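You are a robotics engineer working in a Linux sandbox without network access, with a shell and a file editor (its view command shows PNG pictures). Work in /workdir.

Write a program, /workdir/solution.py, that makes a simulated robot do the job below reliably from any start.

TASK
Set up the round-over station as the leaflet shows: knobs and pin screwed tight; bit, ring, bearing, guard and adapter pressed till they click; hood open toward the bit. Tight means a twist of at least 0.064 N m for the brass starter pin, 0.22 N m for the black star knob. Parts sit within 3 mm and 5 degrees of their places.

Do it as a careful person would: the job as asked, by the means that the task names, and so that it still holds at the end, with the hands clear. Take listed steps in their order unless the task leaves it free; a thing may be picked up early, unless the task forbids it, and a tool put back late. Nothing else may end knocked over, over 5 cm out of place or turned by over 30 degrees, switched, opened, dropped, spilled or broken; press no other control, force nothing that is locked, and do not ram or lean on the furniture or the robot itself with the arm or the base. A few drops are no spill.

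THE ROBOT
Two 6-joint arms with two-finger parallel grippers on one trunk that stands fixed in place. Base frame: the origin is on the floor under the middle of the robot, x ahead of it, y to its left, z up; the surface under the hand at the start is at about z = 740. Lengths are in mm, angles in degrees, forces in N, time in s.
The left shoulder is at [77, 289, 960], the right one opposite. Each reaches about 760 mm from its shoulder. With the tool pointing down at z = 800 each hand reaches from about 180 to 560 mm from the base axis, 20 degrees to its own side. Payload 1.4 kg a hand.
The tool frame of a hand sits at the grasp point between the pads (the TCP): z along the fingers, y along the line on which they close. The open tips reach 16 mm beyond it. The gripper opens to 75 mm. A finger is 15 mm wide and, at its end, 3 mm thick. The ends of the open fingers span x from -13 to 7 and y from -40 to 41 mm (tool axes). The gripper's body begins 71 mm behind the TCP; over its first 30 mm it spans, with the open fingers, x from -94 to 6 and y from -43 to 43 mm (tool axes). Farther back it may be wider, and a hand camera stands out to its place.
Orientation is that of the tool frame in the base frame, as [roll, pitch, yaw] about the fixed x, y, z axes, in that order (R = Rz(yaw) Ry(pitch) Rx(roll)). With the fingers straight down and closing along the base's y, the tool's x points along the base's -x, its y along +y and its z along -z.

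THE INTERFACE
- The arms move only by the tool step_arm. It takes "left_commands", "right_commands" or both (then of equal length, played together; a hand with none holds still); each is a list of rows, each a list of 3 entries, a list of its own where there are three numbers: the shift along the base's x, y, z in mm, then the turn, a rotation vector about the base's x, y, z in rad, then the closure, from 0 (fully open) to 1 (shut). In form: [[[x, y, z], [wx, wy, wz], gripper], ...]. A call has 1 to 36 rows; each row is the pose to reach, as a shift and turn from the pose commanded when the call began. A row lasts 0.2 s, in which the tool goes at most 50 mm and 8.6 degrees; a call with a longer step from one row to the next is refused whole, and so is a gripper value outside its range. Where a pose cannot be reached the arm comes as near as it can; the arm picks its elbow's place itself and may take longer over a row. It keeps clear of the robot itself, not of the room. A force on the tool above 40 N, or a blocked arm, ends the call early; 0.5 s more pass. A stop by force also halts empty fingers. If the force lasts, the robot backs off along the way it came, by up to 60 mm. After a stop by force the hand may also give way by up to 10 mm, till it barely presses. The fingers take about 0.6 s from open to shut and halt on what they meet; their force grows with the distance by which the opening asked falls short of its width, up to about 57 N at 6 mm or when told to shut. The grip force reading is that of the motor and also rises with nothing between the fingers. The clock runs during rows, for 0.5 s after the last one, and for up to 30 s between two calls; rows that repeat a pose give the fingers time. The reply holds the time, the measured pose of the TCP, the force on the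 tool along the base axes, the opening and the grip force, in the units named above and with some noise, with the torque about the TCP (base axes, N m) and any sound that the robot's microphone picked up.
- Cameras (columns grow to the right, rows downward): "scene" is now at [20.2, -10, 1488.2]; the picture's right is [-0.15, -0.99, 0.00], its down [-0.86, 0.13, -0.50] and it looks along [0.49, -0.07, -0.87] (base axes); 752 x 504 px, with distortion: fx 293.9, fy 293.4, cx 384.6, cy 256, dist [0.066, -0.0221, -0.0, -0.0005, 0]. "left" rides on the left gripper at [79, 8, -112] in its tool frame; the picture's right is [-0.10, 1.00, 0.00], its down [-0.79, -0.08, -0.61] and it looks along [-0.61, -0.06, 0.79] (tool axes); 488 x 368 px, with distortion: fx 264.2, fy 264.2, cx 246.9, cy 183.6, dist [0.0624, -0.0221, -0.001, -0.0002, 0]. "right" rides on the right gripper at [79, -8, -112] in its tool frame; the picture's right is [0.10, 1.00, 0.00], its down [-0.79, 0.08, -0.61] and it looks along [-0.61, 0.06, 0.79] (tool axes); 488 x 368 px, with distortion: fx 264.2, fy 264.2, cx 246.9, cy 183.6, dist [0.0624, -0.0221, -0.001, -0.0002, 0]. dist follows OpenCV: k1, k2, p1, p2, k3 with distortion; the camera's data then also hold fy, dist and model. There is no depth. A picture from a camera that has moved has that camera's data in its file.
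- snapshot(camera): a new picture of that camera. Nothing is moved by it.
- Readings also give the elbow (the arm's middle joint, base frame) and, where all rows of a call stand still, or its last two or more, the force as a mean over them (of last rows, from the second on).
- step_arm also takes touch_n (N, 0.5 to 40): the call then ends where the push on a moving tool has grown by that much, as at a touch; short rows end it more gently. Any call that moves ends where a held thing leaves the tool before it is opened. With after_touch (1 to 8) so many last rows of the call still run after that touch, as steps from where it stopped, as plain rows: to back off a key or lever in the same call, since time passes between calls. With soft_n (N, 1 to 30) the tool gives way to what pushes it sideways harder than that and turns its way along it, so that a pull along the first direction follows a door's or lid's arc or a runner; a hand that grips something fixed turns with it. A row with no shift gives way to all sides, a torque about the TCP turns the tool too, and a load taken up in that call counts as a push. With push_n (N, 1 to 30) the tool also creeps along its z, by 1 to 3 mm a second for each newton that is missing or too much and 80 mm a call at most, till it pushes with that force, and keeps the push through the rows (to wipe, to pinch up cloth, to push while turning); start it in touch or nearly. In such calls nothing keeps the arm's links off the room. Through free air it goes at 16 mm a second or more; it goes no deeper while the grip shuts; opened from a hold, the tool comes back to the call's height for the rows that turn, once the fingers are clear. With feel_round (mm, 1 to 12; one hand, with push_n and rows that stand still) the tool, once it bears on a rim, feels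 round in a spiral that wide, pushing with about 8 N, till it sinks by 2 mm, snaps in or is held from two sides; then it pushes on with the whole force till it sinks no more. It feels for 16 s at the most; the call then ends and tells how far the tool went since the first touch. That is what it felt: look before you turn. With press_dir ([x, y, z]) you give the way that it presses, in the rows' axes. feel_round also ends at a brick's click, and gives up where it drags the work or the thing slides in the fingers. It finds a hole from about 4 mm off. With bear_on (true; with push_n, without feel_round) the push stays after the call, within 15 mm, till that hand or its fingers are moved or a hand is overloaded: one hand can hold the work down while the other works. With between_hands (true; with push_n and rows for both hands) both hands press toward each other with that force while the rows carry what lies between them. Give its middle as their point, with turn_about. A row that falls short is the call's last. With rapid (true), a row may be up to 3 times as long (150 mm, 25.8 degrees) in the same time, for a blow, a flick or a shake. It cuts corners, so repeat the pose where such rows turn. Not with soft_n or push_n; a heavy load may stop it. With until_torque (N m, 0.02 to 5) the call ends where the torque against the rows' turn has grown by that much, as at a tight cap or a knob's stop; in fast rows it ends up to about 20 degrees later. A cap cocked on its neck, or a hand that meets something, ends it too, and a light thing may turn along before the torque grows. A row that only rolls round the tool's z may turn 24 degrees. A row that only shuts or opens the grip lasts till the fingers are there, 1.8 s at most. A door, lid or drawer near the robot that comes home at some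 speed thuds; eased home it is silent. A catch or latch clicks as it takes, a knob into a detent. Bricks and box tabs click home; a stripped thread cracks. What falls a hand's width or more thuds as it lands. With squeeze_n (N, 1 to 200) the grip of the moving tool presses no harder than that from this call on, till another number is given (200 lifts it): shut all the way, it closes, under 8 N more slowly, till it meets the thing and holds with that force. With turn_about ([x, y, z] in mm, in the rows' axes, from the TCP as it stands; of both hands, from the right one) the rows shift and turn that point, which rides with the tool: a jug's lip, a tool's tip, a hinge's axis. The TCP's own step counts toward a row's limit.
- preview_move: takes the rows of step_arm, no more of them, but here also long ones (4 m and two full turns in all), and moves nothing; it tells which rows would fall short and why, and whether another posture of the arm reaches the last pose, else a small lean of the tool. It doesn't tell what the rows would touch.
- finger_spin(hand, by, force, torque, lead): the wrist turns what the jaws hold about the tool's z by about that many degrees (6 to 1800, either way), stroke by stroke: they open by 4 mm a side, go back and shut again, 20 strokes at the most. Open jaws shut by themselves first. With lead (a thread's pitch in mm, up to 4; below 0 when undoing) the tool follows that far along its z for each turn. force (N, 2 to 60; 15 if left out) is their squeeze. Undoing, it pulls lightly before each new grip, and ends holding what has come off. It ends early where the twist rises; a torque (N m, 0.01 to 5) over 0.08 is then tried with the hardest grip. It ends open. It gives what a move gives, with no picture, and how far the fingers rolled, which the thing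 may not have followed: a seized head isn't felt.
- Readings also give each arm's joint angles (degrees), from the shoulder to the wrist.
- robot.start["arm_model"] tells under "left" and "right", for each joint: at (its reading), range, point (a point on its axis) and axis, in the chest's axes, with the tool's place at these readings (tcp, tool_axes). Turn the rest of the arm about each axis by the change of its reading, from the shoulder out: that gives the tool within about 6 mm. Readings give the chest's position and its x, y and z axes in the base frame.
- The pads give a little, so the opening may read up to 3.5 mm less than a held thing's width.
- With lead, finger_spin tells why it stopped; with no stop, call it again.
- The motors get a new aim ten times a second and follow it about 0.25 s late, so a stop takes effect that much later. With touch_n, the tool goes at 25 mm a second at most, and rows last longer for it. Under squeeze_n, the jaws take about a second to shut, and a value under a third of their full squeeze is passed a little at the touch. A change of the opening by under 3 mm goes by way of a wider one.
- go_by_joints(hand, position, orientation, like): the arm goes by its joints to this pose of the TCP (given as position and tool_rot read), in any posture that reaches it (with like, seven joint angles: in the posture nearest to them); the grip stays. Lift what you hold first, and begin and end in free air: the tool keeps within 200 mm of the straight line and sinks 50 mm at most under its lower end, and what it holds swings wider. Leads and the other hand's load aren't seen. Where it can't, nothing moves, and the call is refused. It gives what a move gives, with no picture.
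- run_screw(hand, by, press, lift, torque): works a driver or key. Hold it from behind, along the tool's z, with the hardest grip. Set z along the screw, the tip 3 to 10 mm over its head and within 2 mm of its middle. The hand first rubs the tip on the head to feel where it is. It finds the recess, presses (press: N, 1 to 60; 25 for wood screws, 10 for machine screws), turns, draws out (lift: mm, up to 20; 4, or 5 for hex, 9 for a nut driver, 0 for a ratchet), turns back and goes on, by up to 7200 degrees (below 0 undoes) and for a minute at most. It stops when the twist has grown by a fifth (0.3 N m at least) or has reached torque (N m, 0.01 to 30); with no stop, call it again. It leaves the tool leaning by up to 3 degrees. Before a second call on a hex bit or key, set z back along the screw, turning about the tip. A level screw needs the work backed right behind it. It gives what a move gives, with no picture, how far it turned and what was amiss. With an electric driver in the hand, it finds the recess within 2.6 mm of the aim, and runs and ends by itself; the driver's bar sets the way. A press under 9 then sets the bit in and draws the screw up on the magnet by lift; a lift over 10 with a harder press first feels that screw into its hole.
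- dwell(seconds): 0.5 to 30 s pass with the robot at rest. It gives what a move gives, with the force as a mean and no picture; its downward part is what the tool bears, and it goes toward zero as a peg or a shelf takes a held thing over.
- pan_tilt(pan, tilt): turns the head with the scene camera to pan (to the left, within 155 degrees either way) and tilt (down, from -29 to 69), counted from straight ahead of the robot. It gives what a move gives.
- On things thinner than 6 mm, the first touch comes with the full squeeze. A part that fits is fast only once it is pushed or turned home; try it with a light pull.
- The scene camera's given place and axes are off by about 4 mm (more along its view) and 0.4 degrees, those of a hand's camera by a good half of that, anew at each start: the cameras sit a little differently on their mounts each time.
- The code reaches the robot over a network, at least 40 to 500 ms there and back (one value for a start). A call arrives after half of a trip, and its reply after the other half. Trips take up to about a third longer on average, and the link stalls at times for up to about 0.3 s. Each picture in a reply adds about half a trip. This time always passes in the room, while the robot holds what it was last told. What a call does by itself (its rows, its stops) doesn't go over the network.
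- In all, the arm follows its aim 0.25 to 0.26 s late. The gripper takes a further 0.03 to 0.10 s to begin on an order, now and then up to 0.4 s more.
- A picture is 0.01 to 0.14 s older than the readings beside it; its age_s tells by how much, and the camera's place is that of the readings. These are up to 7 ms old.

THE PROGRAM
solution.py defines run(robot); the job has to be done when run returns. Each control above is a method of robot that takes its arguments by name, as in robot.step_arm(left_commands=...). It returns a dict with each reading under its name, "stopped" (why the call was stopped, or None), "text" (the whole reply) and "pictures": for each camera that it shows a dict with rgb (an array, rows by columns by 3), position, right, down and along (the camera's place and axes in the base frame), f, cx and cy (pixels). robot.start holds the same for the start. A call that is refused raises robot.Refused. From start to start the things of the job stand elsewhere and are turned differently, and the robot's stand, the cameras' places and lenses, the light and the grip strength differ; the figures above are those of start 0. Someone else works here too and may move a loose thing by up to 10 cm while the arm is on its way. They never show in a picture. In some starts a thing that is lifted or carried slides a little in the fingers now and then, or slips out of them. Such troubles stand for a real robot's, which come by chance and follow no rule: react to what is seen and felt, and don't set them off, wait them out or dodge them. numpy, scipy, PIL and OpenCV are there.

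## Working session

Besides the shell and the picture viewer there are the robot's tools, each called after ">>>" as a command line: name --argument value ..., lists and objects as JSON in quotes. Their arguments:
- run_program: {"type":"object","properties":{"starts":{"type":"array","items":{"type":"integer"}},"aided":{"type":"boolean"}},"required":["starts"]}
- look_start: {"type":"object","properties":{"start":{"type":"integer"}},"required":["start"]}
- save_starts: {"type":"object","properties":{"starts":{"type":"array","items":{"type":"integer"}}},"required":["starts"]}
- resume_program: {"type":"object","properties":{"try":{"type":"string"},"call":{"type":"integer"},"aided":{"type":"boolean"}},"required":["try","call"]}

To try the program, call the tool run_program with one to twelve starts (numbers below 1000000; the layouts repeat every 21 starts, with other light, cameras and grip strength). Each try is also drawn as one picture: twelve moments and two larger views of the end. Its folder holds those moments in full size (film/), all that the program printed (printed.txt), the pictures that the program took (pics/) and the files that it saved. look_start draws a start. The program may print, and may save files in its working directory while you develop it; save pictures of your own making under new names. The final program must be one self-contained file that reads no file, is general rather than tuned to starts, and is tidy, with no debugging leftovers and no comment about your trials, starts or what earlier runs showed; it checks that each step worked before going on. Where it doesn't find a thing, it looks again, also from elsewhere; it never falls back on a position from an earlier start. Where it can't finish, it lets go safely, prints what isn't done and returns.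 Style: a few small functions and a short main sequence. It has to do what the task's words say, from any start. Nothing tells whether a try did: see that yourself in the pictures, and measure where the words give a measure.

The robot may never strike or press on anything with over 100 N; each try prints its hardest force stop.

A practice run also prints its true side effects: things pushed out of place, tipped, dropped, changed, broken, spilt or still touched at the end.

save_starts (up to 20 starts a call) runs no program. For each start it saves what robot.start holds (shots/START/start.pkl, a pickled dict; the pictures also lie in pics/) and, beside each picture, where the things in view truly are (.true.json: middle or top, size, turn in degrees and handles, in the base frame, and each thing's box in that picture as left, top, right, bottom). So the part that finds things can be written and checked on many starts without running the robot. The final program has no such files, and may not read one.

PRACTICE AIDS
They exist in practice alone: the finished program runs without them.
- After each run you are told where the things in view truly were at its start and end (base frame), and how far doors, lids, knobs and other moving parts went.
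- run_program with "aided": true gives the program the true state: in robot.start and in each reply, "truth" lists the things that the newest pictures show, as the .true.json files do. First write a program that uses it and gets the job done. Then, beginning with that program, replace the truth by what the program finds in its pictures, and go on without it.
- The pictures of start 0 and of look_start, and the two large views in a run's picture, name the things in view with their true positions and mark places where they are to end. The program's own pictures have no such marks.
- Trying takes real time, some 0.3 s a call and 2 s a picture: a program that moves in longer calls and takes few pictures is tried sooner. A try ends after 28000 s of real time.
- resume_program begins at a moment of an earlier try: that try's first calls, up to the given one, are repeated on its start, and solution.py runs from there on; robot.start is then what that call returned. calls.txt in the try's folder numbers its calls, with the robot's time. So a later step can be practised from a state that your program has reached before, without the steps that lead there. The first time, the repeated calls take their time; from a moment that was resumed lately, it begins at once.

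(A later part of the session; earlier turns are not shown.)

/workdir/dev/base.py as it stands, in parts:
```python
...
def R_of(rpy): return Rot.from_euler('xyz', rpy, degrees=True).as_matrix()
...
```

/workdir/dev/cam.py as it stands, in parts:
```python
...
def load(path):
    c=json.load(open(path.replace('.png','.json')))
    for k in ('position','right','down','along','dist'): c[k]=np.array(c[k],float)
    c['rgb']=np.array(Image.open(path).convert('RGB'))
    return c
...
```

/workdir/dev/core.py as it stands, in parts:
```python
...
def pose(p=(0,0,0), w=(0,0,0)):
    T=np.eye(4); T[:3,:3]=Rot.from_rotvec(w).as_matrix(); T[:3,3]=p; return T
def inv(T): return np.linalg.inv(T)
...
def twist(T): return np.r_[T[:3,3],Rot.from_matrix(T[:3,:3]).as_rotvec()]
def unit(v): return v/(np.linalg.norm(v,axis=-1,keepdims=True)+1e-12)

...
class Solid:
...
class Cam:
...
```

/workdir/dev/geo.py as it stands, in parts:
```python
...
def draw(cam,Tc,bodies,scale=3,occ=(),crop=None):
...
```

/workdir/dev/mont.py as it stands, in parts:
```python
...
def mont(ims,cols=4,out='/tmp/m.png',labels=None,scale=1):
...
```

```bash
cd /workdir; cat dev/geo.py; cat dev/exp2.py; cat dev/ba1.py; cat dev/ba2.py; cat dev/mont.py
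```

```text
from core import *
NAN=(np.nan,)*3
WHITE=(200,200,200); BLACK=(25,25,28); WOOD=(175,150,110); YELLOW=(200,165,25); RED=(180,45,45); ORANGE=(220,90,25); BLUE=(35,75,160); GREY=(62,62,68); TABLE=(105,115,120); BROWN=(110,70,45); BRASS=(170,125,30); KNOB=(45,45,48); MDF=(130,95,60); FINGER=(50,50,54)
G=dict(pz=775,px0=-80,px1=145,py=150,pt=5,pb=1,hr=28,ledge_z=-7,ledge_r=22,col_z=-14,col_r=11,col_b=6.3,
 pinx=-50,piny=-65,pinr=3.3,sx0=-68,sx1=133,sy=138,sr=3.5,studx=72,study=100,studr=3,studh=16,
 ax0=-50,ay0=117,ay1=103,ay2=85,aw=6,aw2=2,
 hx=120,hy=80,ht=18,
 ring_r=28,ring_b=18.5,ring_h=7,ring_x=22,ring_y=40.5,ring_z=26,
 bear_r=9.5,bear_h=8,bear_seal=8,bear_in=5,bear_x=-95.7,bear_y=-48,bear_z=23,
 pin_r=6,pin_h=30,pin_x=-95.7,pin_y=0,
 knob_r=8,knob_z=44,knob_h=56,knob_x=-42.3,knob_y=40.3,knob_ro=17.5,knob_ri=12,knob_a=0,knob_a2=0,knob_cap=3.7,
 bit_x=-95.7,bit_y=48,bit_z0=22,bit_z1=29,bit_z2=40,bit_z3=50,bit_sr=6.35,bit_st=2.7,bit_ro=16,bit_ri=11,bit_a=0,bit_top=0.6,
 g_x=47,g_y=-40,g_z=40,g_w=26,g_b0=-8,g_b1=8,g_h=16,g_len=55,g_t=3,g_lip=-22,g_w2=26,g_hy=15,g_hr=3.2,g_z2=4,
 f_x=99,f_y=41,f_z=46,f_w=34,f_b1=8,f_b0=-9,f_f=-19,f_h=12,f_low=-6,f_tw=10,f_t1=8,f_t0=-8,f_th=28,f_hy=20,f_hr=3.2,
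 hood_x0=-28,hood_x1=28,hood_y=29.5,hood_h=38,hood_t=3,hood_pr=16,hood_pb=13,hood_top=54,
 ad_r0=20,ad_z=20,ad_r1=18,ad_h=45,ad_b=14,
 fe_y=140,fe_x0=-60,fe_x1=-46,fe_x2=25,fe_t=4,fe_wz=30,fe_h=50,fe_gap=22,fe_cy=30,fe_cx=12,fe_hr=3.5,fe_px=-53,fe_p1=15,fe_p2=70,fe_p3=110,fe_pr=3,fe_ph=59,fe_hy=100,
)
def shapes(G,only=None):
    g=type('g',(),G); S={}
    want=lambda n: only is None or n in only
    if want('plate'):
        arrow=[(g.ax0,g.ay0),(g.ax0-g.aw,g.ay1),(g.ax0-g.aw2,g.ay1),(g.ax0-g.aw2,g.ay2),(g.ax0+g.aw2,g.ay2),(g.ax0+g.aw2,g.ay1),(g.ax0+g.aw,g.ay1)]
        S['plate']=[box(g.px0,g.px1,-g.py,g.py,-g.pt,0,WHITE,[(0,0,g.hr),(g.pinx,g.piny,g.pinr)],[circle(x,y,4,0) for x in (g.sx0,g.sx1) for y in (-g.sy,g.sy)]+[loop(arrow,0),circle(0,0,g.hr,-g.pt)]),
          Solid(box(g.px0+g.pb,g.px1-g.pb,-g.py+g.pb,g.py-g.pb,740-g.pz,-g.pt,BLACK).corners,BLACK,[loop([(g.px0+g.pb,-g.py+g.pb),(g.px1-g.pb,-g.py+g.pb),(g.px1-g.pb,g.py-g.pb),(g.px0+g.pb,g.py-g.pb)],740-g.pz)],[(0,0,g.hr)]),
          Solid(rod(0,0,g.hr,-30,g.ledge_z,BLACK).corners,BLACK,[circle(0,0,g.ledge_r,g.ledge_z)],[(0,0,g.ledge_r)]),
          rod(0,0,g.col_r,-30,g.col_z,NAN,g.col_b)]+[rod(g.studx,y,g.studr,0,g.studh,NAN) for y in (-g.study,g.study)]
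    if want('holder'): S['holder']=[box(-g.hx,g.hx,-g.hy,g.hy,0,g.ht,WOOD)]
    if want('ring'): S['ring']=[rod(0,0,g.ring_r,0,g.ring_h,RED,g.ring_b)]
    if want('bearing'): S['bearing']=[rod(0,0,g.bear_r,0,g.bear_h,NAN,0,[circle(0,0,g.bear_seal,g.bear_h),circle(0,0,g.bear_in,g.bear_h)])]
    if want('pin'): S['pin']=[rod(0,0,g.pin_r,0,g.pin_h,BRASS)]
    if want('knob'):
        a=np.linspace(0,2*np.pi,40,endpoint=False); r=(g.knob_ro+g.knob_ri)/2+(g.knob_ro-g.knob_ri)/2*np.cos(5*a); star=np.c_[r*np.cos(a),r*np.sin(a)]
        S['knob']=[rod(0,0,g.knob_r,0,g.knob_z,KNOB),Solid(rod(0,0,g.knob_ri,g.knob_z,g.knob_h,KNOB).corners,KNOB,[loop(star,g.knob_z),loop(star,g.knob_h),circle(0,0,g.knob_cap,g.knob_h)])]
        S['knob']+=[Solid([(*p,z) for p in np.roll(star,3-8*i,0)[:7] for z in (g.knob_z,g.knob_h)],KNOB) for i in range(5)]
    if want('bit'):
        S['bit']=[rod(0,0,g.bit_sr,0,g.bit_z0,NAN),rod(0,0,g.bit_st,g.bit_z2,g.bit_z3,NAN)]
        for h in (0,np.pi):
            a=np.radians([-85,-65,-45,-25,-5,15,35,55,78]); r=np.array([g.bit_r0,g.bit_r1,g.bit_r2,g.bit_r3,g.bit_r4]+[g.bit_ro]*4); o=np.c_[r*np.cos(a+h),r*np.sin(a+h)]
            ed=[line((*p,z),(*q,z)) for k,z in ((1,g.bit_z0),(1,g.bit_z1),(g.bit_top,g.bit_z2)) for p,q in zip(k*o[:-1],k*o[1:])]
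            o=np.vstack([o,-o[:1]])
            S['bit']+=[Solid([(*p,z) for p in o for z in (g.bit_z0,g.bit_z1)],YELLOW,ed),Solid([(*p,z) for p in o*g.bit_top for z in (g.bit_z1,g.bit_z2)],YELLOW)]
    if want('guard'):
        S['guard']=[box(g.g_b0,g.g_b1,-g.g_w,g.g_w,0,g.g_h,ORANGE,[(0,y,g.g_hr) for y in (-g.g_hy,g.g_hy)]),box(-g.g_len+g.g_t,g.g_b0,-g.g_w2,g.g_w2,0,g.g_z2,ORANGE),box(-g.g_len,-g.g_len+g.g_t,-g.g_w2,g.g_w2,g.g_lip,g.g_z2,ORANGE)]
    if want('feather'):
        S['feather']=[box(g.f_b0,g.f_b1,-g.f_w,g.f_w,0,g.f_h,YELLOW,[(0,y,g.f_hr) for y in (-g.f_hy,g.f_hy)]),box(g.f_f,g.f_b0,-g.f_w,g.f_w,g.f_low,g.f_h,YELLOW),box(g.f_t0,g.f_t1,-g.f_tw,g.f_tw,g.f_h,g.f_th,YELLOW),Solid(box(g.f_f,g.f_b0,-g.f_w+2,g.f_w-2,-28,g.f_low,YELLOW).corners,YELLOW)]
    if want('hood'):
        S['hood']=[box(g.hood_x0,g.hood_x1,-g.hood_y,g.hood_y,g.hood_h-g.hood_t,g.hood_h,GREY),rod(0,0,g.hood_pr,g.hood_h,g.hood_top,GREY,g.hood_pb),
          box(g.hood_x0,g.hood_x1,-g.hood_y,-g.hood_y+g.hood_t,0,g.hood_h-g.hood_t,GREY),box(g.hood_x0,g.hood_x1,g.hood_y-g.hood_t,g.hood_y,0,g.hood_h-g.hood_t,GREY),box(g.hood_x1-g.hood_t,g.hood_x1,-g.hood_y,g.hood_y,0,g.hood_h-g.hood_t,GREY)]
    if want('adapter'): S['adapter']=[rod(0,0,g.ad_r0,0,g.ad_z,BLUE),rod(0,0,g.ad_r1,g.ad_z,g.ad_h,BLUE,g.ad_b)]
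    if want('fence'):
        S['fence']=[box(g.fe_x0,g.fe_x1,-g.fe_y,g.fe_y,g.fe_wz,g.fe_h,NAN),Solid(box(g.fe_cx,g.fe_x2,-g.fe_cy,g.fe_cy,0,g.fe_t,NAN).corners,NAN,[line((x,-g.fe_cy,z),(x,g.fe_cy,z)) for x in (g.fe_cx,g.fe_x2) for z in (0,g.fe_t)])]
        for s in (-1,1):
            S['fence']+=[box(g.fe_x0,g.fe_x1,s*g.fe_gap,s*g.fe_y,0,g.fe_wz,MDF),box(g.fe_x1,g.fe_x2,s*g.fe_cy,s*g.fe_y,0,g.fe_t,NAN,[(0,s*g.fe_hy,g.fe_hr)])]+[rod(g.fe_px,s*y,g.fe_pr,g.fe_h,g.fe_ph,NAN) for y in (g.fe_p1,g.fe_p2,g.fe_p3)]
    if want('table'): S['table']=[Solid(box(150,800,-400,900,730,740,TABLE).corners,TABLE)]
    return S
def on_holder(G):
    g=type('g',(),G)
    return [('ring',pose((g.ring_x,g.ring_y,g.ring_z))),('bearing',pose((g.bear_x,g.bear_y,g.bear_z))),('pin',pose((g.pin_x,g.pin_y,18))),
     ('knob',pose((g.knob_x,g.knob_y,18),(0,0,g.knob_a/15))),('knob',pose((g.knob_x,-g.knob_y,18),(0,0,g.knob_a2/15))),('bit',pose((g.bit_x,g.bit_y,4),(0,0,g.bit_a/15))),
     ('guard',pose((g.g_x,g.g_y,g.g_z))),('feather',pose((g.f_x,g.f_y,g.f_z))),('feather',pose((g.f_x,-g.f_y,g.f_z)))]
def draw(cam,Tc,bodies,scale=3,occ=(),crop=None):
    im=cv2.resize(cam.rgb,None,fx=scale,fy=scale,interpolation=cv2.INTER_CUBIC).clip(0,255).astype(np.uint8)
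    for T,sol in bodies:
        E=edges_of(sol,carry(inv(T),Tc[:3,3]))
        if not len(E): continue
        E=np.c_[carry(T,E[:,:3]),E[:,3:]@T[:3,:3].T]
        k,uv,n,st=visible(cam,Tc,list(bodies)+list(occ),E)
        for p,m in zip(uv,n):
            t=m[::-1]*(1,-1)*0.5; a=((p+t+.5)*scale-.5)*16; b=((p-t+.5)*scale-.5)*16
            cv2.line(im,tuple(a.astype(int)),tuple(b.astype(int)),(0,255,0),1,cv2.LINE_AA,4)
    return im
def run(robot):
    b=Rob(robot)
    b.go('right',[330,-330,950],DOWN); b.go('left',[330,330,950],DOWN)
    for h in ('left','right'):
        s=1 if h=='left' else -1
        b.go(h,[470,-30,900],tool(-s*40,10)); b.go(h,[480,-30,830],tool(-s*40,12))
        for g in (0,.25,.5,.75,1):
            b.go(h,*b.cmd[h],g=g,hold=4); b.snap(h,'fingers'); print(g,b.r[h+'_opening'],b.r[h+'_finger_force'])
        b.go(h,[470,-30,900],tool(-s*40,10),g=0); b.go(h,[330,s*330,950],DOWN)
    # side views of the left gripper
    b.go('left',[430,60,900],tool(0,0),g=.6)
    for p,R in (([430,-60,900],tool(90,45)),([450,-90,950],tool(90,55)),([380,-80,900],tool(70,45))):
        b.go('right',p,R,hold=1); b.snap('right','side')
    b.go('left',[430,110,900],tool(-90,0),g=.6)
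    b.go('right',[430,-60,900],tool(90,45),hold=1); b.snap('right','side')
    b.go('left',[430,110,900],tool(-90,0),g=1,hold=3); b.snap('right','side')
    b.go('right',[330,-330,950],DOWN)
    # friction staircases
    b.go('left',[440,20,850],tool(-35,22),g=1,hold=3)
    def qr(): return np.radians(np.array(b.r['left_joint angles'])[[0,1,3,4,5,6]])
    q0,_=ik('left',*b.cmd['left'],qr())
    for j in range(6):
        out=[]
        for d in (.25,.5,.75,1,1.5,2,2.5,2.25,2,1.75,1.5,1,.5,0,-.5,-1,-1,0):
            q=q0.copy(); q[j]+=np.radians(d); p,R,_=fk('left',q); b.go('left',p,R,n=1)
            qm,_=ik('left',*b.pose('left'),q0); out.append('%.2f>%.2f'%(d,np.degrees(qm-q0)[j]))
        print(j,' '.join(out),np.round(np.degrees(qm-q0),2))
    # press on the plate
    for z in (820,810,805,800,797,794,791,788,785,782,779,776,773,770,773,776,782,788,794,800,810):
        b.go('left',[440,20,z],tool(-35,22),n=2,hold=2)
        qc,_=ik('left',*b.cmd['left'],q0)
        print(z,b.pose('left')[0],b.r['left_wrist_force'],b.r['left_wrist_torque'],np.round(np.degrees(qc-qr()),1))
        if z in (810,800,788,770): b.snap('left','press')
    b.go('left',[440,20,785],tool(-35,22),n=10,touch_n=3); print(b.r['text'])
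    b.r=robot.step_arm(left_commands=[[[0,0,0],[0,0,0],1]]*8,push_n=10,press_dir=[0,0,-1]); print(b.r['text'])
    b.r=robot.step_arm(left_commands=[[[0,0,0],[0,0,0],1]]*3); print(b.r['text'])
    b.r=robot.step_arm(left_commands=[[[0,0,20],[0,0,0],1]]*3); print(b.r['text'])
    b.save()
import sys,time; sys.path.insert(0,'/workdir/dev')
from geo import *; from mont import *
import base
np.set_printoptions(precision=2,suppress=True,linewidth=200)
def tool_of(r,h): 
    T=np.eye(4); T[:3,:3]=base.R_of(r[h+'_tool_rot']); T[:3,3]=r[h+'_position']; return T
P0=dict(plx=441,ply=-27,Hx=428.5,Hy=210.3,Ha=-2.3,Dx=314,Dy=-195,Da=36,Ax=473,Ay=-251,Fx=499,Fy=-343.6,Fa=83)
def world(G,S):
    g=type('g',(),G); r=np.radians
    H=pose((g.Hx,g.Hy,740),(0,0,r(g.Ha)))
    W=[('plate',pose((g.plx,g.ply,g.pz))),('holder',H)]+[(n,H@T) for n,T in on_holder(G)]+[('hood',pose((g.Dx,g.Dy,740),(0,0,r(g.Da)))),('adapter',pose((g.Ax,g.Ay,740))),('fence',pose((g.Fx,g.Fy,740),(0,0,r(g.Fa)))),('table',pose())]
    return [(T,S[n]) for n,T in W],[n for n,T in W]
def all_edges(bodies,eye):
    o=[];idx=[]
    for i,(T,sol) in enumerate(bodies):
        E=edges_of(sol,carry(inv(T),eye)); o.append(np.c_[carry(T,E[:,:3]),E[:,3:]@T[:3,:3].T]); idx+=[i]*len(E)
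    return np.vstack(o),np.array(idx)
def views(path):
    L=pickle.load(open(path,'rb')); V=[]
    for i,l in enumerate(L):
        if 'pic' in l and l['hand']!='scene':
            c=Cam(l['pic']); c.id=i; c.hand=l['hand']; c.read=l['last']; c.tool=tool_of(l['last'],c.hand); c.est=c.T.copy(); c.cmd=l['cmd']; V.append(c)
    for h in ('left','right'):
        U=[c for c in V if c.hand==h]
        if not U: continue
        m=np.percentile(np.array([c.rgb.max(2) for c in U[::2]]),85,axis=0)<88
        m[:130]=False
        m=cv2.dilate(cv2.morphologyEx(m.astype(np.uint8),cv2.MORPH_CLOSE,np.ones((15,15))),np.ones((9,9)))>0
        for c in U: c.mask=m
    return V
def coarse(c,bodies,st=4,sr=3):
    rng=np.random.default_rng(0); piv=pose((0,0,137))
    for rep in range(2):
        E,_=all_edges(bodies,c.est[:3,3]); k,uv,n,step=visible(c,c.est,bodies,E)
        if len(k)<30: return 0
        j=rng.permutation(len(k))[:400]; Q=carry(inv(c.est@piv),E[k[j],:3]); W=weights(n[j],step[j])
        sd=np.r_[[st]*3,[np.radians(sr)]*3]*(1 if rep==0 else .3); X=rng.normal(size=(3000,6))*sd
        for sig in ((6,4,3,2,1.5,1) if rep==0 else (2,1.5,1,1)):
            F=field(c,sig); Qh=np.einsum('hij,nj->hni',Rot.from_rotvec(X[:,3:]).as_matrix(),Q)+X[:,None,:3]+(0,0,137)
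            sc=response(F,c.pixel(Qh),W)-0.5*((X/sd)**2).sum(1); b=np.argsort(-sc)[:25]; best=X[b[0]]
            X=np.vstack([X[b],X[b][rng.integers(0,25,800)]+rng.normal(size=(800,6))*np.r_[[.35]*3,[.002]*3]*sig*rng.uniform(.3,2,(800,1))])
        c.est=c.est@piv@inv(pose(best[:3],best[3:]))@inv(piv)
    return sc.max()/len(j)
if __name__=='__main__':
    G.update(P0); G.update(px0=-76,sx0=-62,ax0=-54,ay0=111,ay1=92,ay2=76,studx=68)
    V=views('/workdir/runs/004_start19/log.pkl'); bodies,names=world(G,shapes(G))
    t=time.time()
    for c in V:
        c.score=coarse(c,bodies); print(c.id,c.hand,'%.2f'%c.score,twist(c.est@inv(c.T)@c.tool)[:3]-c.tool[:3,3],np.degrees(twist(c.est@inv(c.T))[3:]),flush=True); del c.raw
    print(time.time()-t)
    pickle.dump(({c.id:c.est for c in V},G),open('/tmp/ba0.pkl','wb'))
    mont([draw(c,c.est,bodies,2)[:520][::-1,::-1].copy() for c in V[::12]][:8],2)
import os; os.environ['OMP_NUM_THREADS']='1'; os.environ['OPENBLAS_NUM_THREADS']='1'
from ba1 import *
def adjust(V,G,free,prior,sigs,world=world):
    G0=dict(G); eye0=np.array([100.,50,900])
    for sig in sigs:
        t=time.time(); S=shapes(G); bodies,names=world(G,S); base_e=[all_edges([b],eye0)[0] if names[i]!='table' else None for i,b in enumerate(bodies)]
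        alt=[]
        for p in free:
            G2=dict(G); G2[p]+=2e-4; b2,_=world(G2,shapes(G2))
            ch=[i for i in range(len(b2)) if names[i]!='table' and np.abs(all_edges([b2[i]],eye0)[0]-base_e[i]).max()>1e-9]
            alt.append({i:b2[i] for i in ch})
        nG=len(free); H=np.zeros((nG,nG)); g=np.zeros(nG); keep=[]; data=[]
        for c in V:
            E,idx=all_edges(bodies,c.est[:3,3]); k,uv,n,step=visible(c,c.est,bodies,E)
            m=~c.mask[uv[:,1].astype(int),uv[:,0].astype(int)]; k,uv,n,step=k[m],uv[m],n[m],step[m]
            if len(k)<30: continue
            prof,s,known=profiles(c,uv,n,step,int(2.5*sig+1.5)); off,w=peaks(prof,s,np.zeros(len(k)),sig)
            Q=carry(inv(c.est),E[k,:3]); Jc=cam_jac(c,Q,n); gw=Jc[:,:3]@c.est[:3,:3].T; Jg=np.zeros((len(k),nG))
            first={i:np.flatnonzero(idx==i)[0] for i in set(idx[k])}
            for j,a in enumerate(alt):
                for i,b in a.items():
                    if i in first:
                        m=idx[k]==i; e=all_edges([b],c.est[:3,3])[0][k[m]-first[i],:3]
                        Jg[m,j]=((e-E[k[m],:3])*gw[m]).sum(1)/2e-4
            data.append((c,Jc,Jg,off,w*np.where(known,1,.6),idx[k]))
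        dG=np.zeros(nG); dc=[np.zeros(6) for d in data]; Pc=np.diag(1/np.r_[[3.]*3,[.03]*3]**2)
        for it in range(6):
            sd=np.array([prior.get(p,(0,3))[1] for p in free]); mu=np.array([prior[p][0]-G[p] if p in prior else 0 for p in free])
            H=np.diag(1/sd**2); g=mu/sd**2; keep=[]; res=[]
            for (c,Jc,Jg,off,w,ii),d in zip(data,dc):
                r=off-Jc@d-Jg@dG; ww=w/(1+(r/max(.45,sig*0.8**it*.6))**2)**2/1.5; res.append(r[w>0])
                A=Jc.T@(Jc*ww[:,None])+Pc; B=Jc.T@(Jg*ww[:,None]); a=Jc.T@(ww*off); Ai=np.linalg.inv(A)
                H+=Jg.T@(Jg*ww[:,None])-B.T@Ai@B; g+=Jg.T@(ww*off)-B.T@Ai@a; keep.append((Ai,B,a)); c.cov=Ai
            dG=np.linalg.solve(H,g); dc=[Ai@(a-B@dG) for Ai,B,a in keep]
        for p,d in zip(free,dG): G[p]+=d
        for d,x in zip(data,dc): d[0].est=d[0].est@inv(pose(x[:3],x[3:]))
        print(sig,'median',np.median(np.abs(np.concatenate(res))),'maxstep',free[np.abs(dG).argmax()],np.abs(dG).max(),time.time()-t,flush=True)
    sd=np.sqrt(np.diag(np.linalg.inv(H)))
    print(', '.join('%s=%.2f%s'%(p,G[p],'?' if s>.3 else '') for p,s in zip(free,sd)))
if __name__=='__main__':
    V=views('/workdir/runs/004_start19/log.pkl'); est,G=pickle.load(open(sys.argv[1],'rb'))
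    for c in V: c.est=est[c.id]
    if 'ba0' in sys.argv[1]:
        G.update(pz=782,plx=443,ply=-27,px0=-75,sx0=-61,ax0=-52,knob_a=9.4,knob_a2=9.4,bit_a=0)
        bodies,names=world(G,shapes(G))
        for c in V:
            if c.id<28 or 95<c.id<131: coarse(c,bodies,4,1); del c.raw
    prior=dict(Hx=(428.5,.02),Hy=(210.3,.02),Ha=(-2.3,.01),hx=(120,.02),hy=(80,.02),ht=(18,.02),Dx=(314,.3),Dy=(-195,.3),Ax=(473,.2),Ay=(-251,.2),hood_top=(54,.1),ad_h=(45,.1),fe_ph=(59,.1),fe_y=(140,.05))
    fixed={'hood_x0','g_b1','f_b1','fe_x2','bit_top'}
    free=[p for p in G if p not in fixed]
    adjust(V,G,free,prior,eval(sys.argv[3]))
    pickle.dump(({c.id:c.est for c in V},G),open(sys.argv[2],'wb'))
import numpy as np, cv2, pickle
from PIL import Image
def mont(ims,cols=4,out='/tmp/m.png',labels=None,scale=1):
    ims=[cv2.resize(m,None,fx=scale,fy=scale,interpolation=cv2.INTER_CUBIC) if scale!=1 else m for m in ims]
    h=max(m.shape[0] for m in ims); w=max(m.shape[1] for m in ims); rows=(len(ims)+cols-1)//cols
    W=np.zeros((rows*h,cols*w,3),np.uint8)
    for i,m in enumerate(ims):
        W[(i//cols)*h:(i//cols)*h+m.shape[0],(i%cols)*w:(i%cols)*w+m.shape[1]]=m
        if labels: cv2.putText(W,str(labels[i]),((i%cols)*w+5,(i//cols)*h+18),0,0.55,(0,255,0),2)
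    Image.fromarray(W).save(out)
```

```bash
cd /workdir; python3 -c "
import pickle,numpy as np
np.set_printoptions(precision=1,suppress=True,linewidth=200)
L=pickle.load(open('runs/005_start19/log.pkl','rb'))
for i,l in enumerate(L[:50]):
    if l['tag']=='go':
        h=l['hand']; t=l['text']
        print(i,h,l['cmd'][0],np.array(l[h+'_position']),l[h+'_opening'],'|',t[:t.find('time')][:200].replace('\n',' '), '|', t[-200:].replace('\n',' ') if 'reach' in t or 'meet' in t else '')
print(L[2]['text'])
est,G=pickle.load(open('dev/ba2.pkl','rb'))
print({k:round(v,1) for k,v in G.items()})
"; cat shots/0/pics/*scene.true.json | head -80
```

```text
0 right [ 330. -330.  950.] [ 328.7 -328.2  951.8] 75.1 |  | 
1 left [330. 330. 950.] [326.  331.1 952.4] 74.8 |  | 
2 left [470. -30. 900.] [458.4   0.6 905.7] 74.8 |  | 1218.5] left joints allow a turn about the tool's z of: [120.0, -120.0] chest position: [-0.1, 0.1, 959.9] chest axes: [[1.0, 0.0, 0.0], [0.0, 1.0, 0.0], [0.0, 0.0, 1.0]] head pan, tilt: [-13.9, 52.9]
3 left [480. -30. 830.] [460.    8.4 832.1] 74.8 |  | 
4 left [480. -30. 830.] [466.2   3.6 832. ] 74.8 |  | 
6 left [480. -30. 830.] [466.7   3.6 832.4] 56.1 |  | 
8 left [480. -30. 830.] [465.9   3.9 831.9] 38.0 |  | 
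10 left [480. -30. 830.] [466.5   3.3 832.6] 19.0 |  | 
12 left [480. -30. 830.] [465.6   3.8 831.8] 0.0 |  | 
14 left [470. -30. 900.] [465.7  -5.1 908. ] 74.9 |  | 
15 left [330. 330. 950.] [320.8 362.  952.7] 74.9 |  | 
16 right [470. -30. 900.] [474.  -28.  901.3] 75.1 |  | 
17 right [480. -30. 830.] [473.7 -33.9 833.9] 75.1 |  | 
18 right [480. -30. 830.] [478.9 -31.  831.5] 75.1 |  | 
20 right [480. -30. 830.] [477.8 -31.5 829.5] 56.0 |  | 
22 right [480. -30. 830.] [480.8 -29.6 832.1] 38.0 |  | 
24 right [480. -30. 830.] [480.7 -29.7 831.8] 19.2 |  | 
26 right [480. -30. 830.] [477.7 -31.5 828.8] 0.2 |  | 
28 right [470. -30. 900.] [478.8 -24.3 902.6] 74.8 |  | 
29 right [ 330. -330.  950.] [ 330.7 -327.1  947.6] 74.8 |  | 
30 left [430.  60. 900.] [418.   92.8 903.3] 29.6 |  | 
31 right [430. -60. 900.] [428.6 -61.6 899.3] 74.8 |  | 
33 right [450. -90. 950.] [450.8 -92.8 947.4] 74.8 |  | 
35 right [380. -80. 900.] [377.7 -80.6 896.5] 74.8 |  | 
37 left [430. 110. 900.] [412.6 144.4 901.4] 29.6 |  | 
38 right [430. -60. 900.] [430.5 -60.3 899.8] 74.8 |  | 
40 left [430. 110. 900.] [413.8 144.4 901.7] 0.0 |  | 
42 right [ 330. -330.  950.] [ 333.8 -329.1  950.3] 74.8 |  | 
43 left [440.  20. 850.] [424.   54.5 851.3] 0.0 |  | 
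44 left [438.8  18.4 850. ] [423.2  54.1 851. ] 0.0 |  | 
45 left [437.5  16.7 850. ] [421.7  52.  851.3] 0.0 |  | 
46 left [436.3  15.1 850. ] [420.7  50.6 851.2] 0.0 |  | 
47 left [435.   13.4 850. ] [419.6  49.  851.3] 0.0 |  | 
48 left [432.5  10.2 850. ] [417.   45.2 851.3] 0.0 |  | 
49 left [430.    6.9 850. ] [414.8  42.2 851.6] 0.0 |  | 
time: 6.4
left_position: [458.4, 0.6, 905.7]
left_tool_rot: [-179.4, 10.0, 144.3]
left_wrist_force: [-0.9, 0.3, -0.1]
left_wrist_torque: [0.01, 0.01, 0.03]
left_opening: 74.8
left_finger_force: 0.1
left_joint angles: [36.7, 66.3, 0.0, 17.9, 85.7, 89.5, 1.0]
left_elbow: [268.2, 140.6, 1067.1]
left hand out of reach, approached as far as the arm can: row 10 (row 10: joint 4 at its end (1 is at the shoulder); short by 37.0 mm and 4.0 degrees)
right_position: [329.2, -328.4, 951.2]
right_tool_rot: [179.9, 0.0, 179.4]
right_wrist_force: [0.6, -0.4, 0.8]
right_wrist_torque: [-0.01, 0.02, 0.01]
right_opening: 75.1
right_finger_force: 0.1
right_joint angles: [-5.4, 9.6, 0.0, 100.7, 69.7, 89.9, -4.8]
right_elbow: [124.4, -305.7, 1218.5]
left joints allow a turn about the tool's z of: [120.0, -120.0]
chest position: [-0.1, 0.1, 959.9]
chest axes: [[1.0, 0.0, 0.0], [0.0, 1.0, 0.0], [0.0, 0.0, 1.0]]
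head pan, tilt: [-13.9, 52.9]
{'pz': np.float64(779.6), 'px0': np.float64(-74.6), 'px1': np.float64(145.1), 'py': np.float64(149.8), 'pt': np.float64(6.4), 'pb': np.float64(0.3), 'hr': np.float64(27.9), 'ledge_z': np.float64(-6.4), 'ledge_r': np.float64(21.7), 'col_z': np.float64(-11.4), 'col_r': np.float64(12.2), 'col_b': np.float64(5.6), 'pinx': np.float64(-50.0), 'piny': np.float64(-64.8), 'pinr': np.float64(3.1), 'sx0': np.float64(-62.5), 'sx1': np.float64(133.5), 'sy': np.float64(137.8), 'sr': 4, 'studx': np.float64(68.0), 'study': np.float64(100.0), 'studr': 3, 'studh': np.float64(15.4), 'ax0': np.float64(-54.5), 'ay0': np.float64(110.4), 'ay1': np.float64(96.1), 'ay2': np.float64(76.8), 'aw': np.float64(6.9), 'aw2': np.float64(2.2), 'hx': np.float64(119.9), 'hy': np.float64(79.9), 'ht': np.float64(18.0), 'ring_r': np.float64(27.7), 'ring_b': np.float64(17.9), 'ring_h': np.float64(6.2), 'ring_x': np.float64(23.1), 'ring_y': np.float64(39.9), 'ring_z': np.float64(25.9), 'bear_r': 9.5, 'bear_h': np.float64(7.1), 'bear_seal': np.float64(8.1), 'bear_in': np.float64(5.0), 'bear_x': np.float64(-95.0), 'bear_y': np.float64(-48.2), 'bear_z': np.float64(23.3), 'pin_r': np.float64(6.8), 'pin_h': np.float64(28.8), 'pin_x': np.float64(-94.9), 'pin_y': np.float64(-0.0), 'knob_r': np.float64(8.7), 'knob_z': np.float64(42.0), 'knob_h': np.float64(55.5), 'knob_x': np.float64(-40.9), 'knob_y': np.float64(40.0), 'knob_ro': np.float64(17.3), 'knob_ri': np.float64(12.2), 'knob_a': np.float64(-4.7), 'knob_a2': np.float64(-4.7), 'knob_cap': np.float64(3.5), 'bit_x': np.float64(-94.8), 'bit_y': np.float64(48.0), 'bit_z0': np.float64(25.4), 'bit_z1': np.float64(33.8), 'bit_z2': np.float64(40.3), 'bit_z3': np.float64(49.2), 'bit_sr': np.float64(5.7), 'bit_st': np.float64(2.9), 'bit_ro': np.float64(16.2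), 'bit_a': 0, 'bit_top': np.float64(0.6), 'g_x': np.float64(47.2), 'g_y': np.float64(-40.3), 'g_z': 38, 'g_w': np.float64(25.0), 'g_b0': np.float64(-9.1), 'g_b1': 8, 'g_h': np.float64(17.7), 'g_len': np.float64(53.8), 'g_t': np.float64(2.6), 'g_lip': np.float64(-19.4), 'g_w2': np.float64(25.4), 'g_hy': np.float64(14.0), 'g_hr': np.float64(3.1), 'g_z2': np.float64(3.7), 'f_x': np.float64(99.3), 'f_y': np.float64(40.9), 'f_z': 46, 'f_w': np.float64(33.7), 'f_b1': 8, 'f_b0': np.float64(-9.2), 'f_f': np.float64(-18.4), 'f_h': np.float64(9.7), 'f_low': np.float64(-7.2), 'f_tw': np.float64(11.1), 'f_t1': np.float64(7.7), 'f_t0': np.float64(-8.5), 'f_th': np.float64(27.2), 'f_hy': np.float64(20.0), 'f_hr': np.float64(3.1), 'hood_x0': -28, 'hood_x1': np.float64(28.3), 'hood_y': np.float64(29.2), 'hood_h': np.float64(35.1), 'hood_t': 3, 'hood_pr': np.float64(15.8), 'hood_pb': np.float64(12.8), 'hood_top': np.float64(54.0), 'ad_r0': np.float64(19.6), 'ad_z': np.float64(20.3), 'ad_r1': np.float64(17.2), 'ad_h': np.float64(44.9), 'ad_b': np.float64(13.3), 'fe_y': np.float64(140.0), 'fe_x0': np.float64(-59.8), 'fe_x1': np.float64(-41.9), 'fe_x2': 25, 'fe_t': np.float64(5.7), 'fe_wz': np.float64(28.4), 'fe_h': np.float64(49.9), 'fe_gap': np.float64(22.2), 'fe_cy': np.float64(29.7), 'fe_cx': np.float64(14.8), 'fe_hr': 3.3, 'fe_px': np.float64(-50.8), 'fe_p1': np.float64(14.1), 'fe_p2': np.float64(72.0), 'fe_p3': np.float64(112.1), 'fe_pr': np.float64(2.9), 'fe_ph': np.float64(58.9), 'fe_hy': np.float64(99.8), 'plx': np.float64(439.2), 'ply': np.float64(-30.0), 'Hx': np.float64(428.5), 'Hy': np.float64(210.3), 'Ha': np.float64(-2.3), 'Dx': np.float64(314.1), 'Dy': np.float64(-195.1), 'Da': np.float64(36.0), 'Ax': np.float64(472.4), 'Ay': np.float64(-251.3), 'Fx': np.float64(499.1), 'Fy':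 np.float64(-343.3), 'Fa': np.float64(82.9), 'bit_r0': np.float64(10.9), 'bit_r1': np.float64(11.9), 'bit_r2': np.float64(12.1), 'bit_r3': np.float64(13.8), 'bit_r4': np.float64(15.9)}
{"time_s": 0.0, "things": [{"name": "aluminium fence", "centre": [552.0, -369.0, 769.0], "size": [280.0, 85.0, 59.0], "yaw": 4.0, "tilt": 0, "foot_top_z": [740.0, 799.0], "box": [454, 170, 506, 254]}, {"name": "grey dust hood", "centre": [360.0, -235.0, 767.0], "size": [59.0, 56.0, 54.0], "yaw": -78.0, "tilt": 0, "foot_top_z": [740.0, 794.0], "box": [429, 257, 459, 286]}, {"name": "yellow featherboard", "centre": [523.0, 307.0, 786.0], "size": [68.0, 27.0, 56.0], "yaw": -83.0, "tilt": 0, "foot_top_z": [758.0, 814.0], "box": [229, 231, 258, 253]}, {"name": "yellow featherboard", "centre": [533.0, 225.0, 786.0], "size": [68.0, 27.0, 56.0], "yaw": -83.0, "tilt": 0, "foot_top_z": [758.0, 814.0]}, {"name": "yellow round-over bit", "centre": [334.0, 290.0, 769.0], "size": [32.0, 32.0, 50.0], "yaw": -83.0, "tilt": 0, "foot_top_z": [744.0, 794.0], "box": [238, 298, 252, 311]}, {"name": "red insert ring", "centre": [452.0, 297.0, 769.0], "size": [56.0, 56.0, 7.0], "yaw": -83.0, "tilt": 0, "foot_top_z": [766.0, 773.0], "box": [236, 256, 258, 275]}, {"name": "guide bearing", "centre": [346.0, 195.0, 767.0], "size": [19.0, 19.0, 8.0], "yaw": -83.0, "tilt": 0, "foot_top_z": [763.0, 771.0], "box": [281, 293, 289, 300]}, {"name": "brass starter pin", "centre": [340.0, 242.0, 769.0], "size": [14.0, 14.0, 38.0], "yaw": -83.0, "tilt": 0, "foot_top_z": [750.0, 788.0], "box": [261, 296, 270, 305]}, {"name": "orange bit guard", "centre": [463.0, 218.0, 777.0], "size": [52.0, 63.0, 38.0], "yaw": -83.0, "tilt": 0, "foot_top_z": [758.0, 796.0], "box": [266, 248, 289, 268]}, {"name": "blue hose adapter", "centre":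 [605.0, -148.0, 762.0], "size": [40.0, 40.0, 45.0], "yaw": -111.0, "tilt": 0, "foot_top_z": [740.0, 785.0]}, {"name": "black star knob", "centre": [388.0, 289.0, 786.0], "size": [34.0, 34.0, 56.0], "yaw": -83.0, "tilt": 0, "foot_top_z": [758.0, 814.0], "box": [235, 273, 253, 291]}, {"name": "black star knob", "centre": [398.0, 209.0, 786.0], "size": [34.0, 34.0, 56.0], "yaw": -83.0, "tilt": 0, "foot_top_z": [758.0, 814.0], "box": [277, 277, 284, 283]}, {"name": "drilled bit holder", "centre": [435.0, 254.0, 763.0], "size": [160.0, 240.0, 46.0], "yaw": -83.0, "tilt": 0, "foot_top_z": [740.0, 786.0], "box": [232, 237, 301, 321]}, {"name": "brown slat", "centre": [513.0, 407.0, 760.0], "size": [217.0, 8.0, 28.0], "yaw": 0.0, "tilt": 0, "foot_top_z": [746.0, 774.0], "box": [199, 220, 217, 289]}, {"name": "red slat", "centre": [513.0, 440.0, 760.0], "size": [217.0, 8.0, 28.0], "yaw": 0.0, "tilt": 0, "foot_top_z": [746.0, 774.0], "box": [185, 221, 205, 291]}]}
```

View /workdir/start0/pics/000_scene.png

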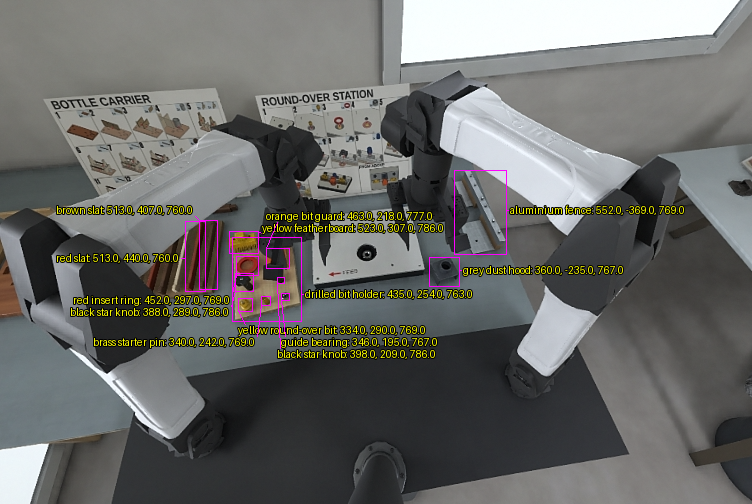

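```bash
cd /workdir/dev; python3 -c "
from mont import *
L=pickle.load(open('../runs/005_start19/log.pkl','rb'))
ims=[L[i]['pic']['rgb'] for i in (5,9,13,32,39,41)]
ims=[(255*(m/255.)**0.6).astype(np.uint8) for m in ims]
mont(ims,3,'/tmp/m.png',[5,9,13,32,39,41],1.3)
"
```

```text
(no output)
```

View /tmp/m.png

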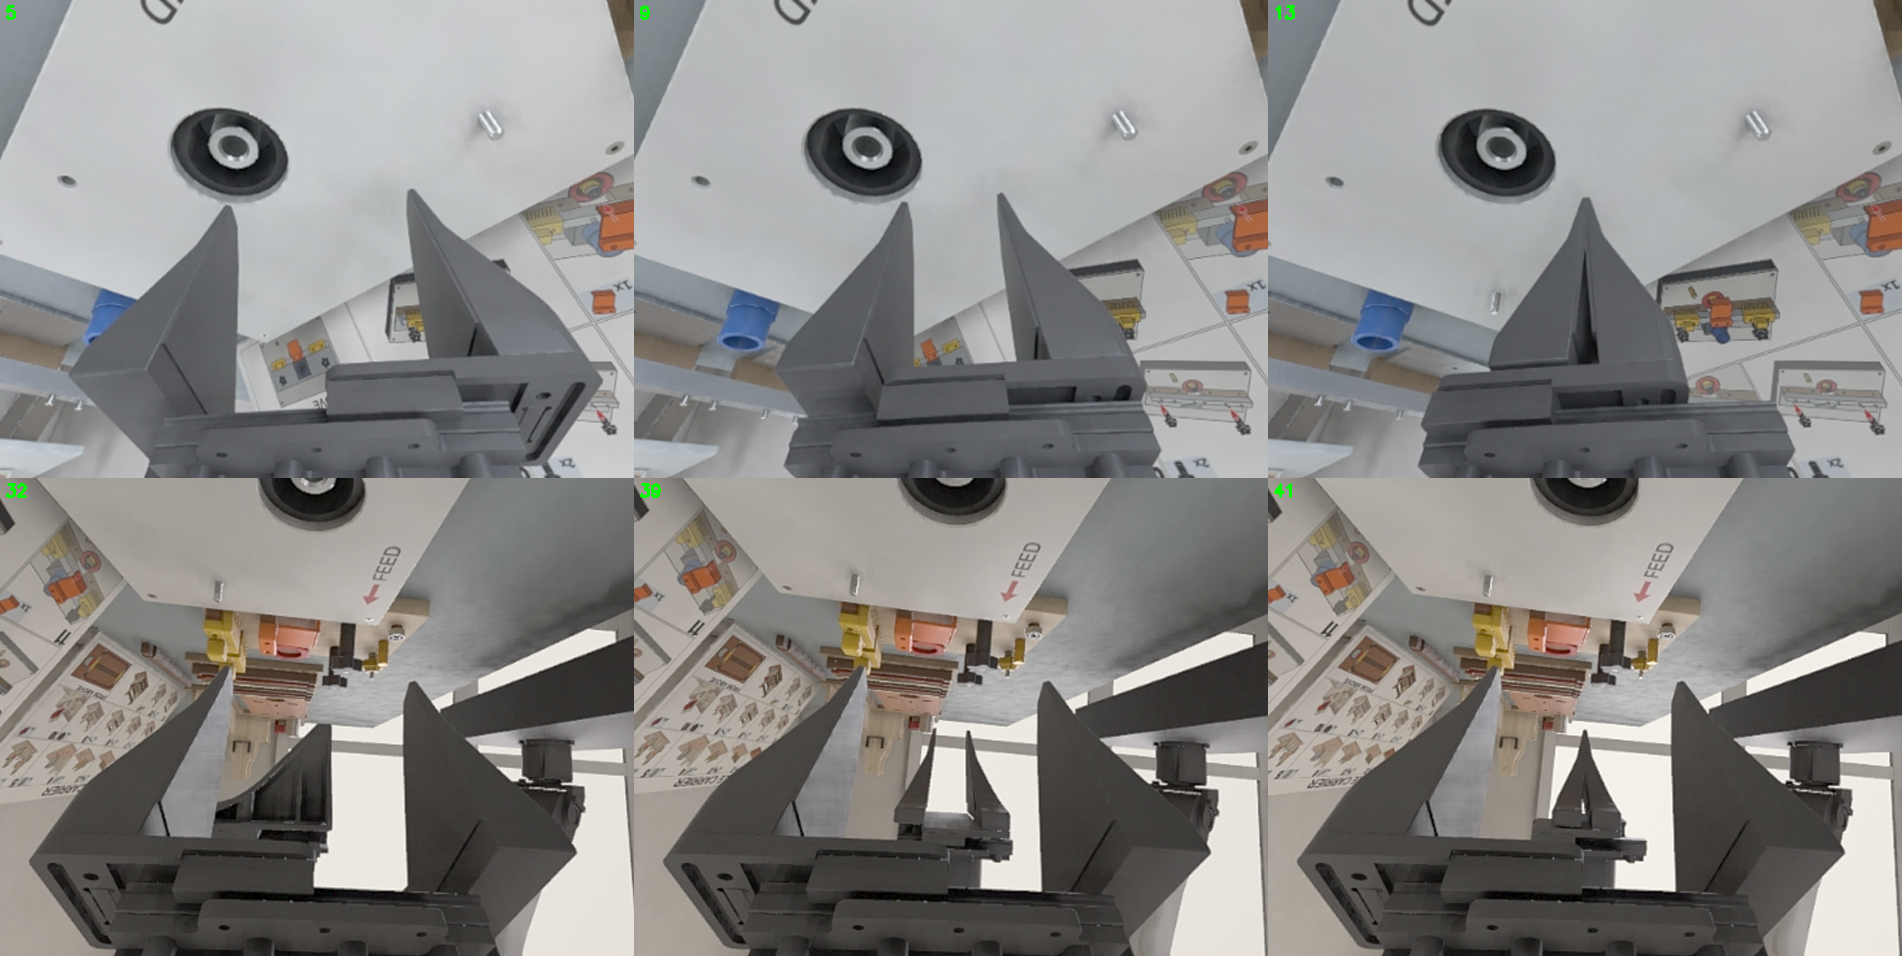

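```bash
cd /workdir/dev; cat > fing.py <<'EOF'
import os; os.environ['OMP_NUM_THREADS']='1'; os.environ['OPENBLAS_NUM_THREADS']='1'
from geo import *; from mont import *; import base
np.set_printoptions(precision=2,suppress=True,linewidth=200)
def tool_of(r,h): 
    T=np.eye(4); T[:3,:3]=base.R_of(r[h+'_tool_rot']); T[:3,3]=r[h+'_position']; return T
ZS=[16,8,-2,-14,-28,-44,-58]
F=dict(xf=[4,5.5,6,6,6,6,6],xb=[-3,-8,-14,-22,-33,-48,-68],yi=[0,0,0,0,1,2,3],yo=[2,3.2,5,8,13,19,24])
def finger(F,s):
    sec=[np.array([(F['xf'][i],s*F['yi'][i],z),(F['xf'][i],s*F['yo'][i],z),(F['xb'][i],s*F['yo'][i]*.7,z),(F['xb'][i],s*F['yi'][i],z)]) for i,z in enumerate(ZS)]
    out=[]
    for i in range(len(ZS)-1):
        a,b=sec[i],sec[i+1]; ed=[]
        for k in (0,1,3):
            t=(np.arange(4)+.5)/4; ed.append(np.c_[a[k]+np.outer(t,b[k]-a[k]),np.tile(unit(b[k]-a[k]),(4,1))])
        if i==0: ed+=[np.r_[(a[0]+a[1])/2,unit(a[1]-a[0])][None],np.r_[(a[0]+a[3])/2,unit(a[3]-a[0])][None]]
        out.append(Solid(np.vstack([a,b]),FINGER,ed))
    return out
def hand(F,w): return [(pose((0,s*w/2,0)),finger(F,s)) for s in (-1,1)]
def load():
    V=[]
    L=pickle.load(open('../runs/005_start19/log.pkl','rb'))
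    for l in L:
        if l['tag']=='snap fingers':
            h=l['hand']; c=Cam(l['pic']); c.M=inv(tool_of(l['last'],h))@c.T; c.open=l['last'][h+'_opening']; c.key=(19,h); V.append(c)
    for s in range(19):
        r=pickle.load(open('../shots/%d/start.pkl'%s,'rb'))
        for h in ('left','right'):
            c=Cam(r['pictures'][h]); c.M=inv(tool_of(r,h))@c.T; c.open=75; c.key=(s,h); V.append(c)
    return V
if __name__=='__main__':
    V=load()
    for c in V[:1]+V[10:20]: print(c.key,twist(c.M)[:3],c.M[:3,2],c.f,c.c)
    ims=[draw(c,c.M,hand(F,c.open),3)[330:1000,150:1350] for c in (V[0],V[4],V[5],V[10])]
    mont([(255*(m/255.)**0.6).astype(np.uint8) for m in ims],2,scale=.8)
EOF
python3 fing.py
```

```text
(19, 'left') [  79.09    9.43 -111.91] [-0.61 -0.06  0.79] [264.2 264.2] [246.9 183.6]
(0, 'left') [  78.52    8.7  -112.07] [-0.61 -0.06  0.79] [264.2 264.2] [246.9 183.6]
(0, 'right') [  79.5   -8.8 -112.2] [-0.61  0.06  0.79] [264.2 264.2] [246.9 183.6]
(1, 'left') [  78.61    7.71 -111.84] [-0.61 -0.06  0.79] [264.2 264.2] [246.9 183.6]
(1, 'right') [  80.2    -8.41 -112.18] [-0.61  0.06  0.79] [264.2 264.2] [246.9 183.6]
(2, 'left') [  78.03    7.66 -112.05] [-0.61 -0.06  0.79] [264.2 264.2] [246.9 183.6]
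(2, 'right') [  80.19   -8.85 -112.23] [-0.61  0.06  0.79] [264.2 264.2] [246.9 183.6]
(3, 'left') [  78.81    8.61 -112.18] [-0.61 -0.06  0.79] [264.2 264.2] [246.9 183.6]
(3, 'right') [  79.49   -8.83 -112.14] [-0.61  0.06  0.79] [264.2 264.2] [246.9 183.6]
(4, 'left') [  81.01    7.83 -112.23] [-0.61 -0.06  0.79] [264.2 264.2] [246.9 183.6]
(4, 'right') [  78.38   -7.04 -112.22] [-0.61  0.06  0.79] [264.2 264.2] [246.9 183.6]
```

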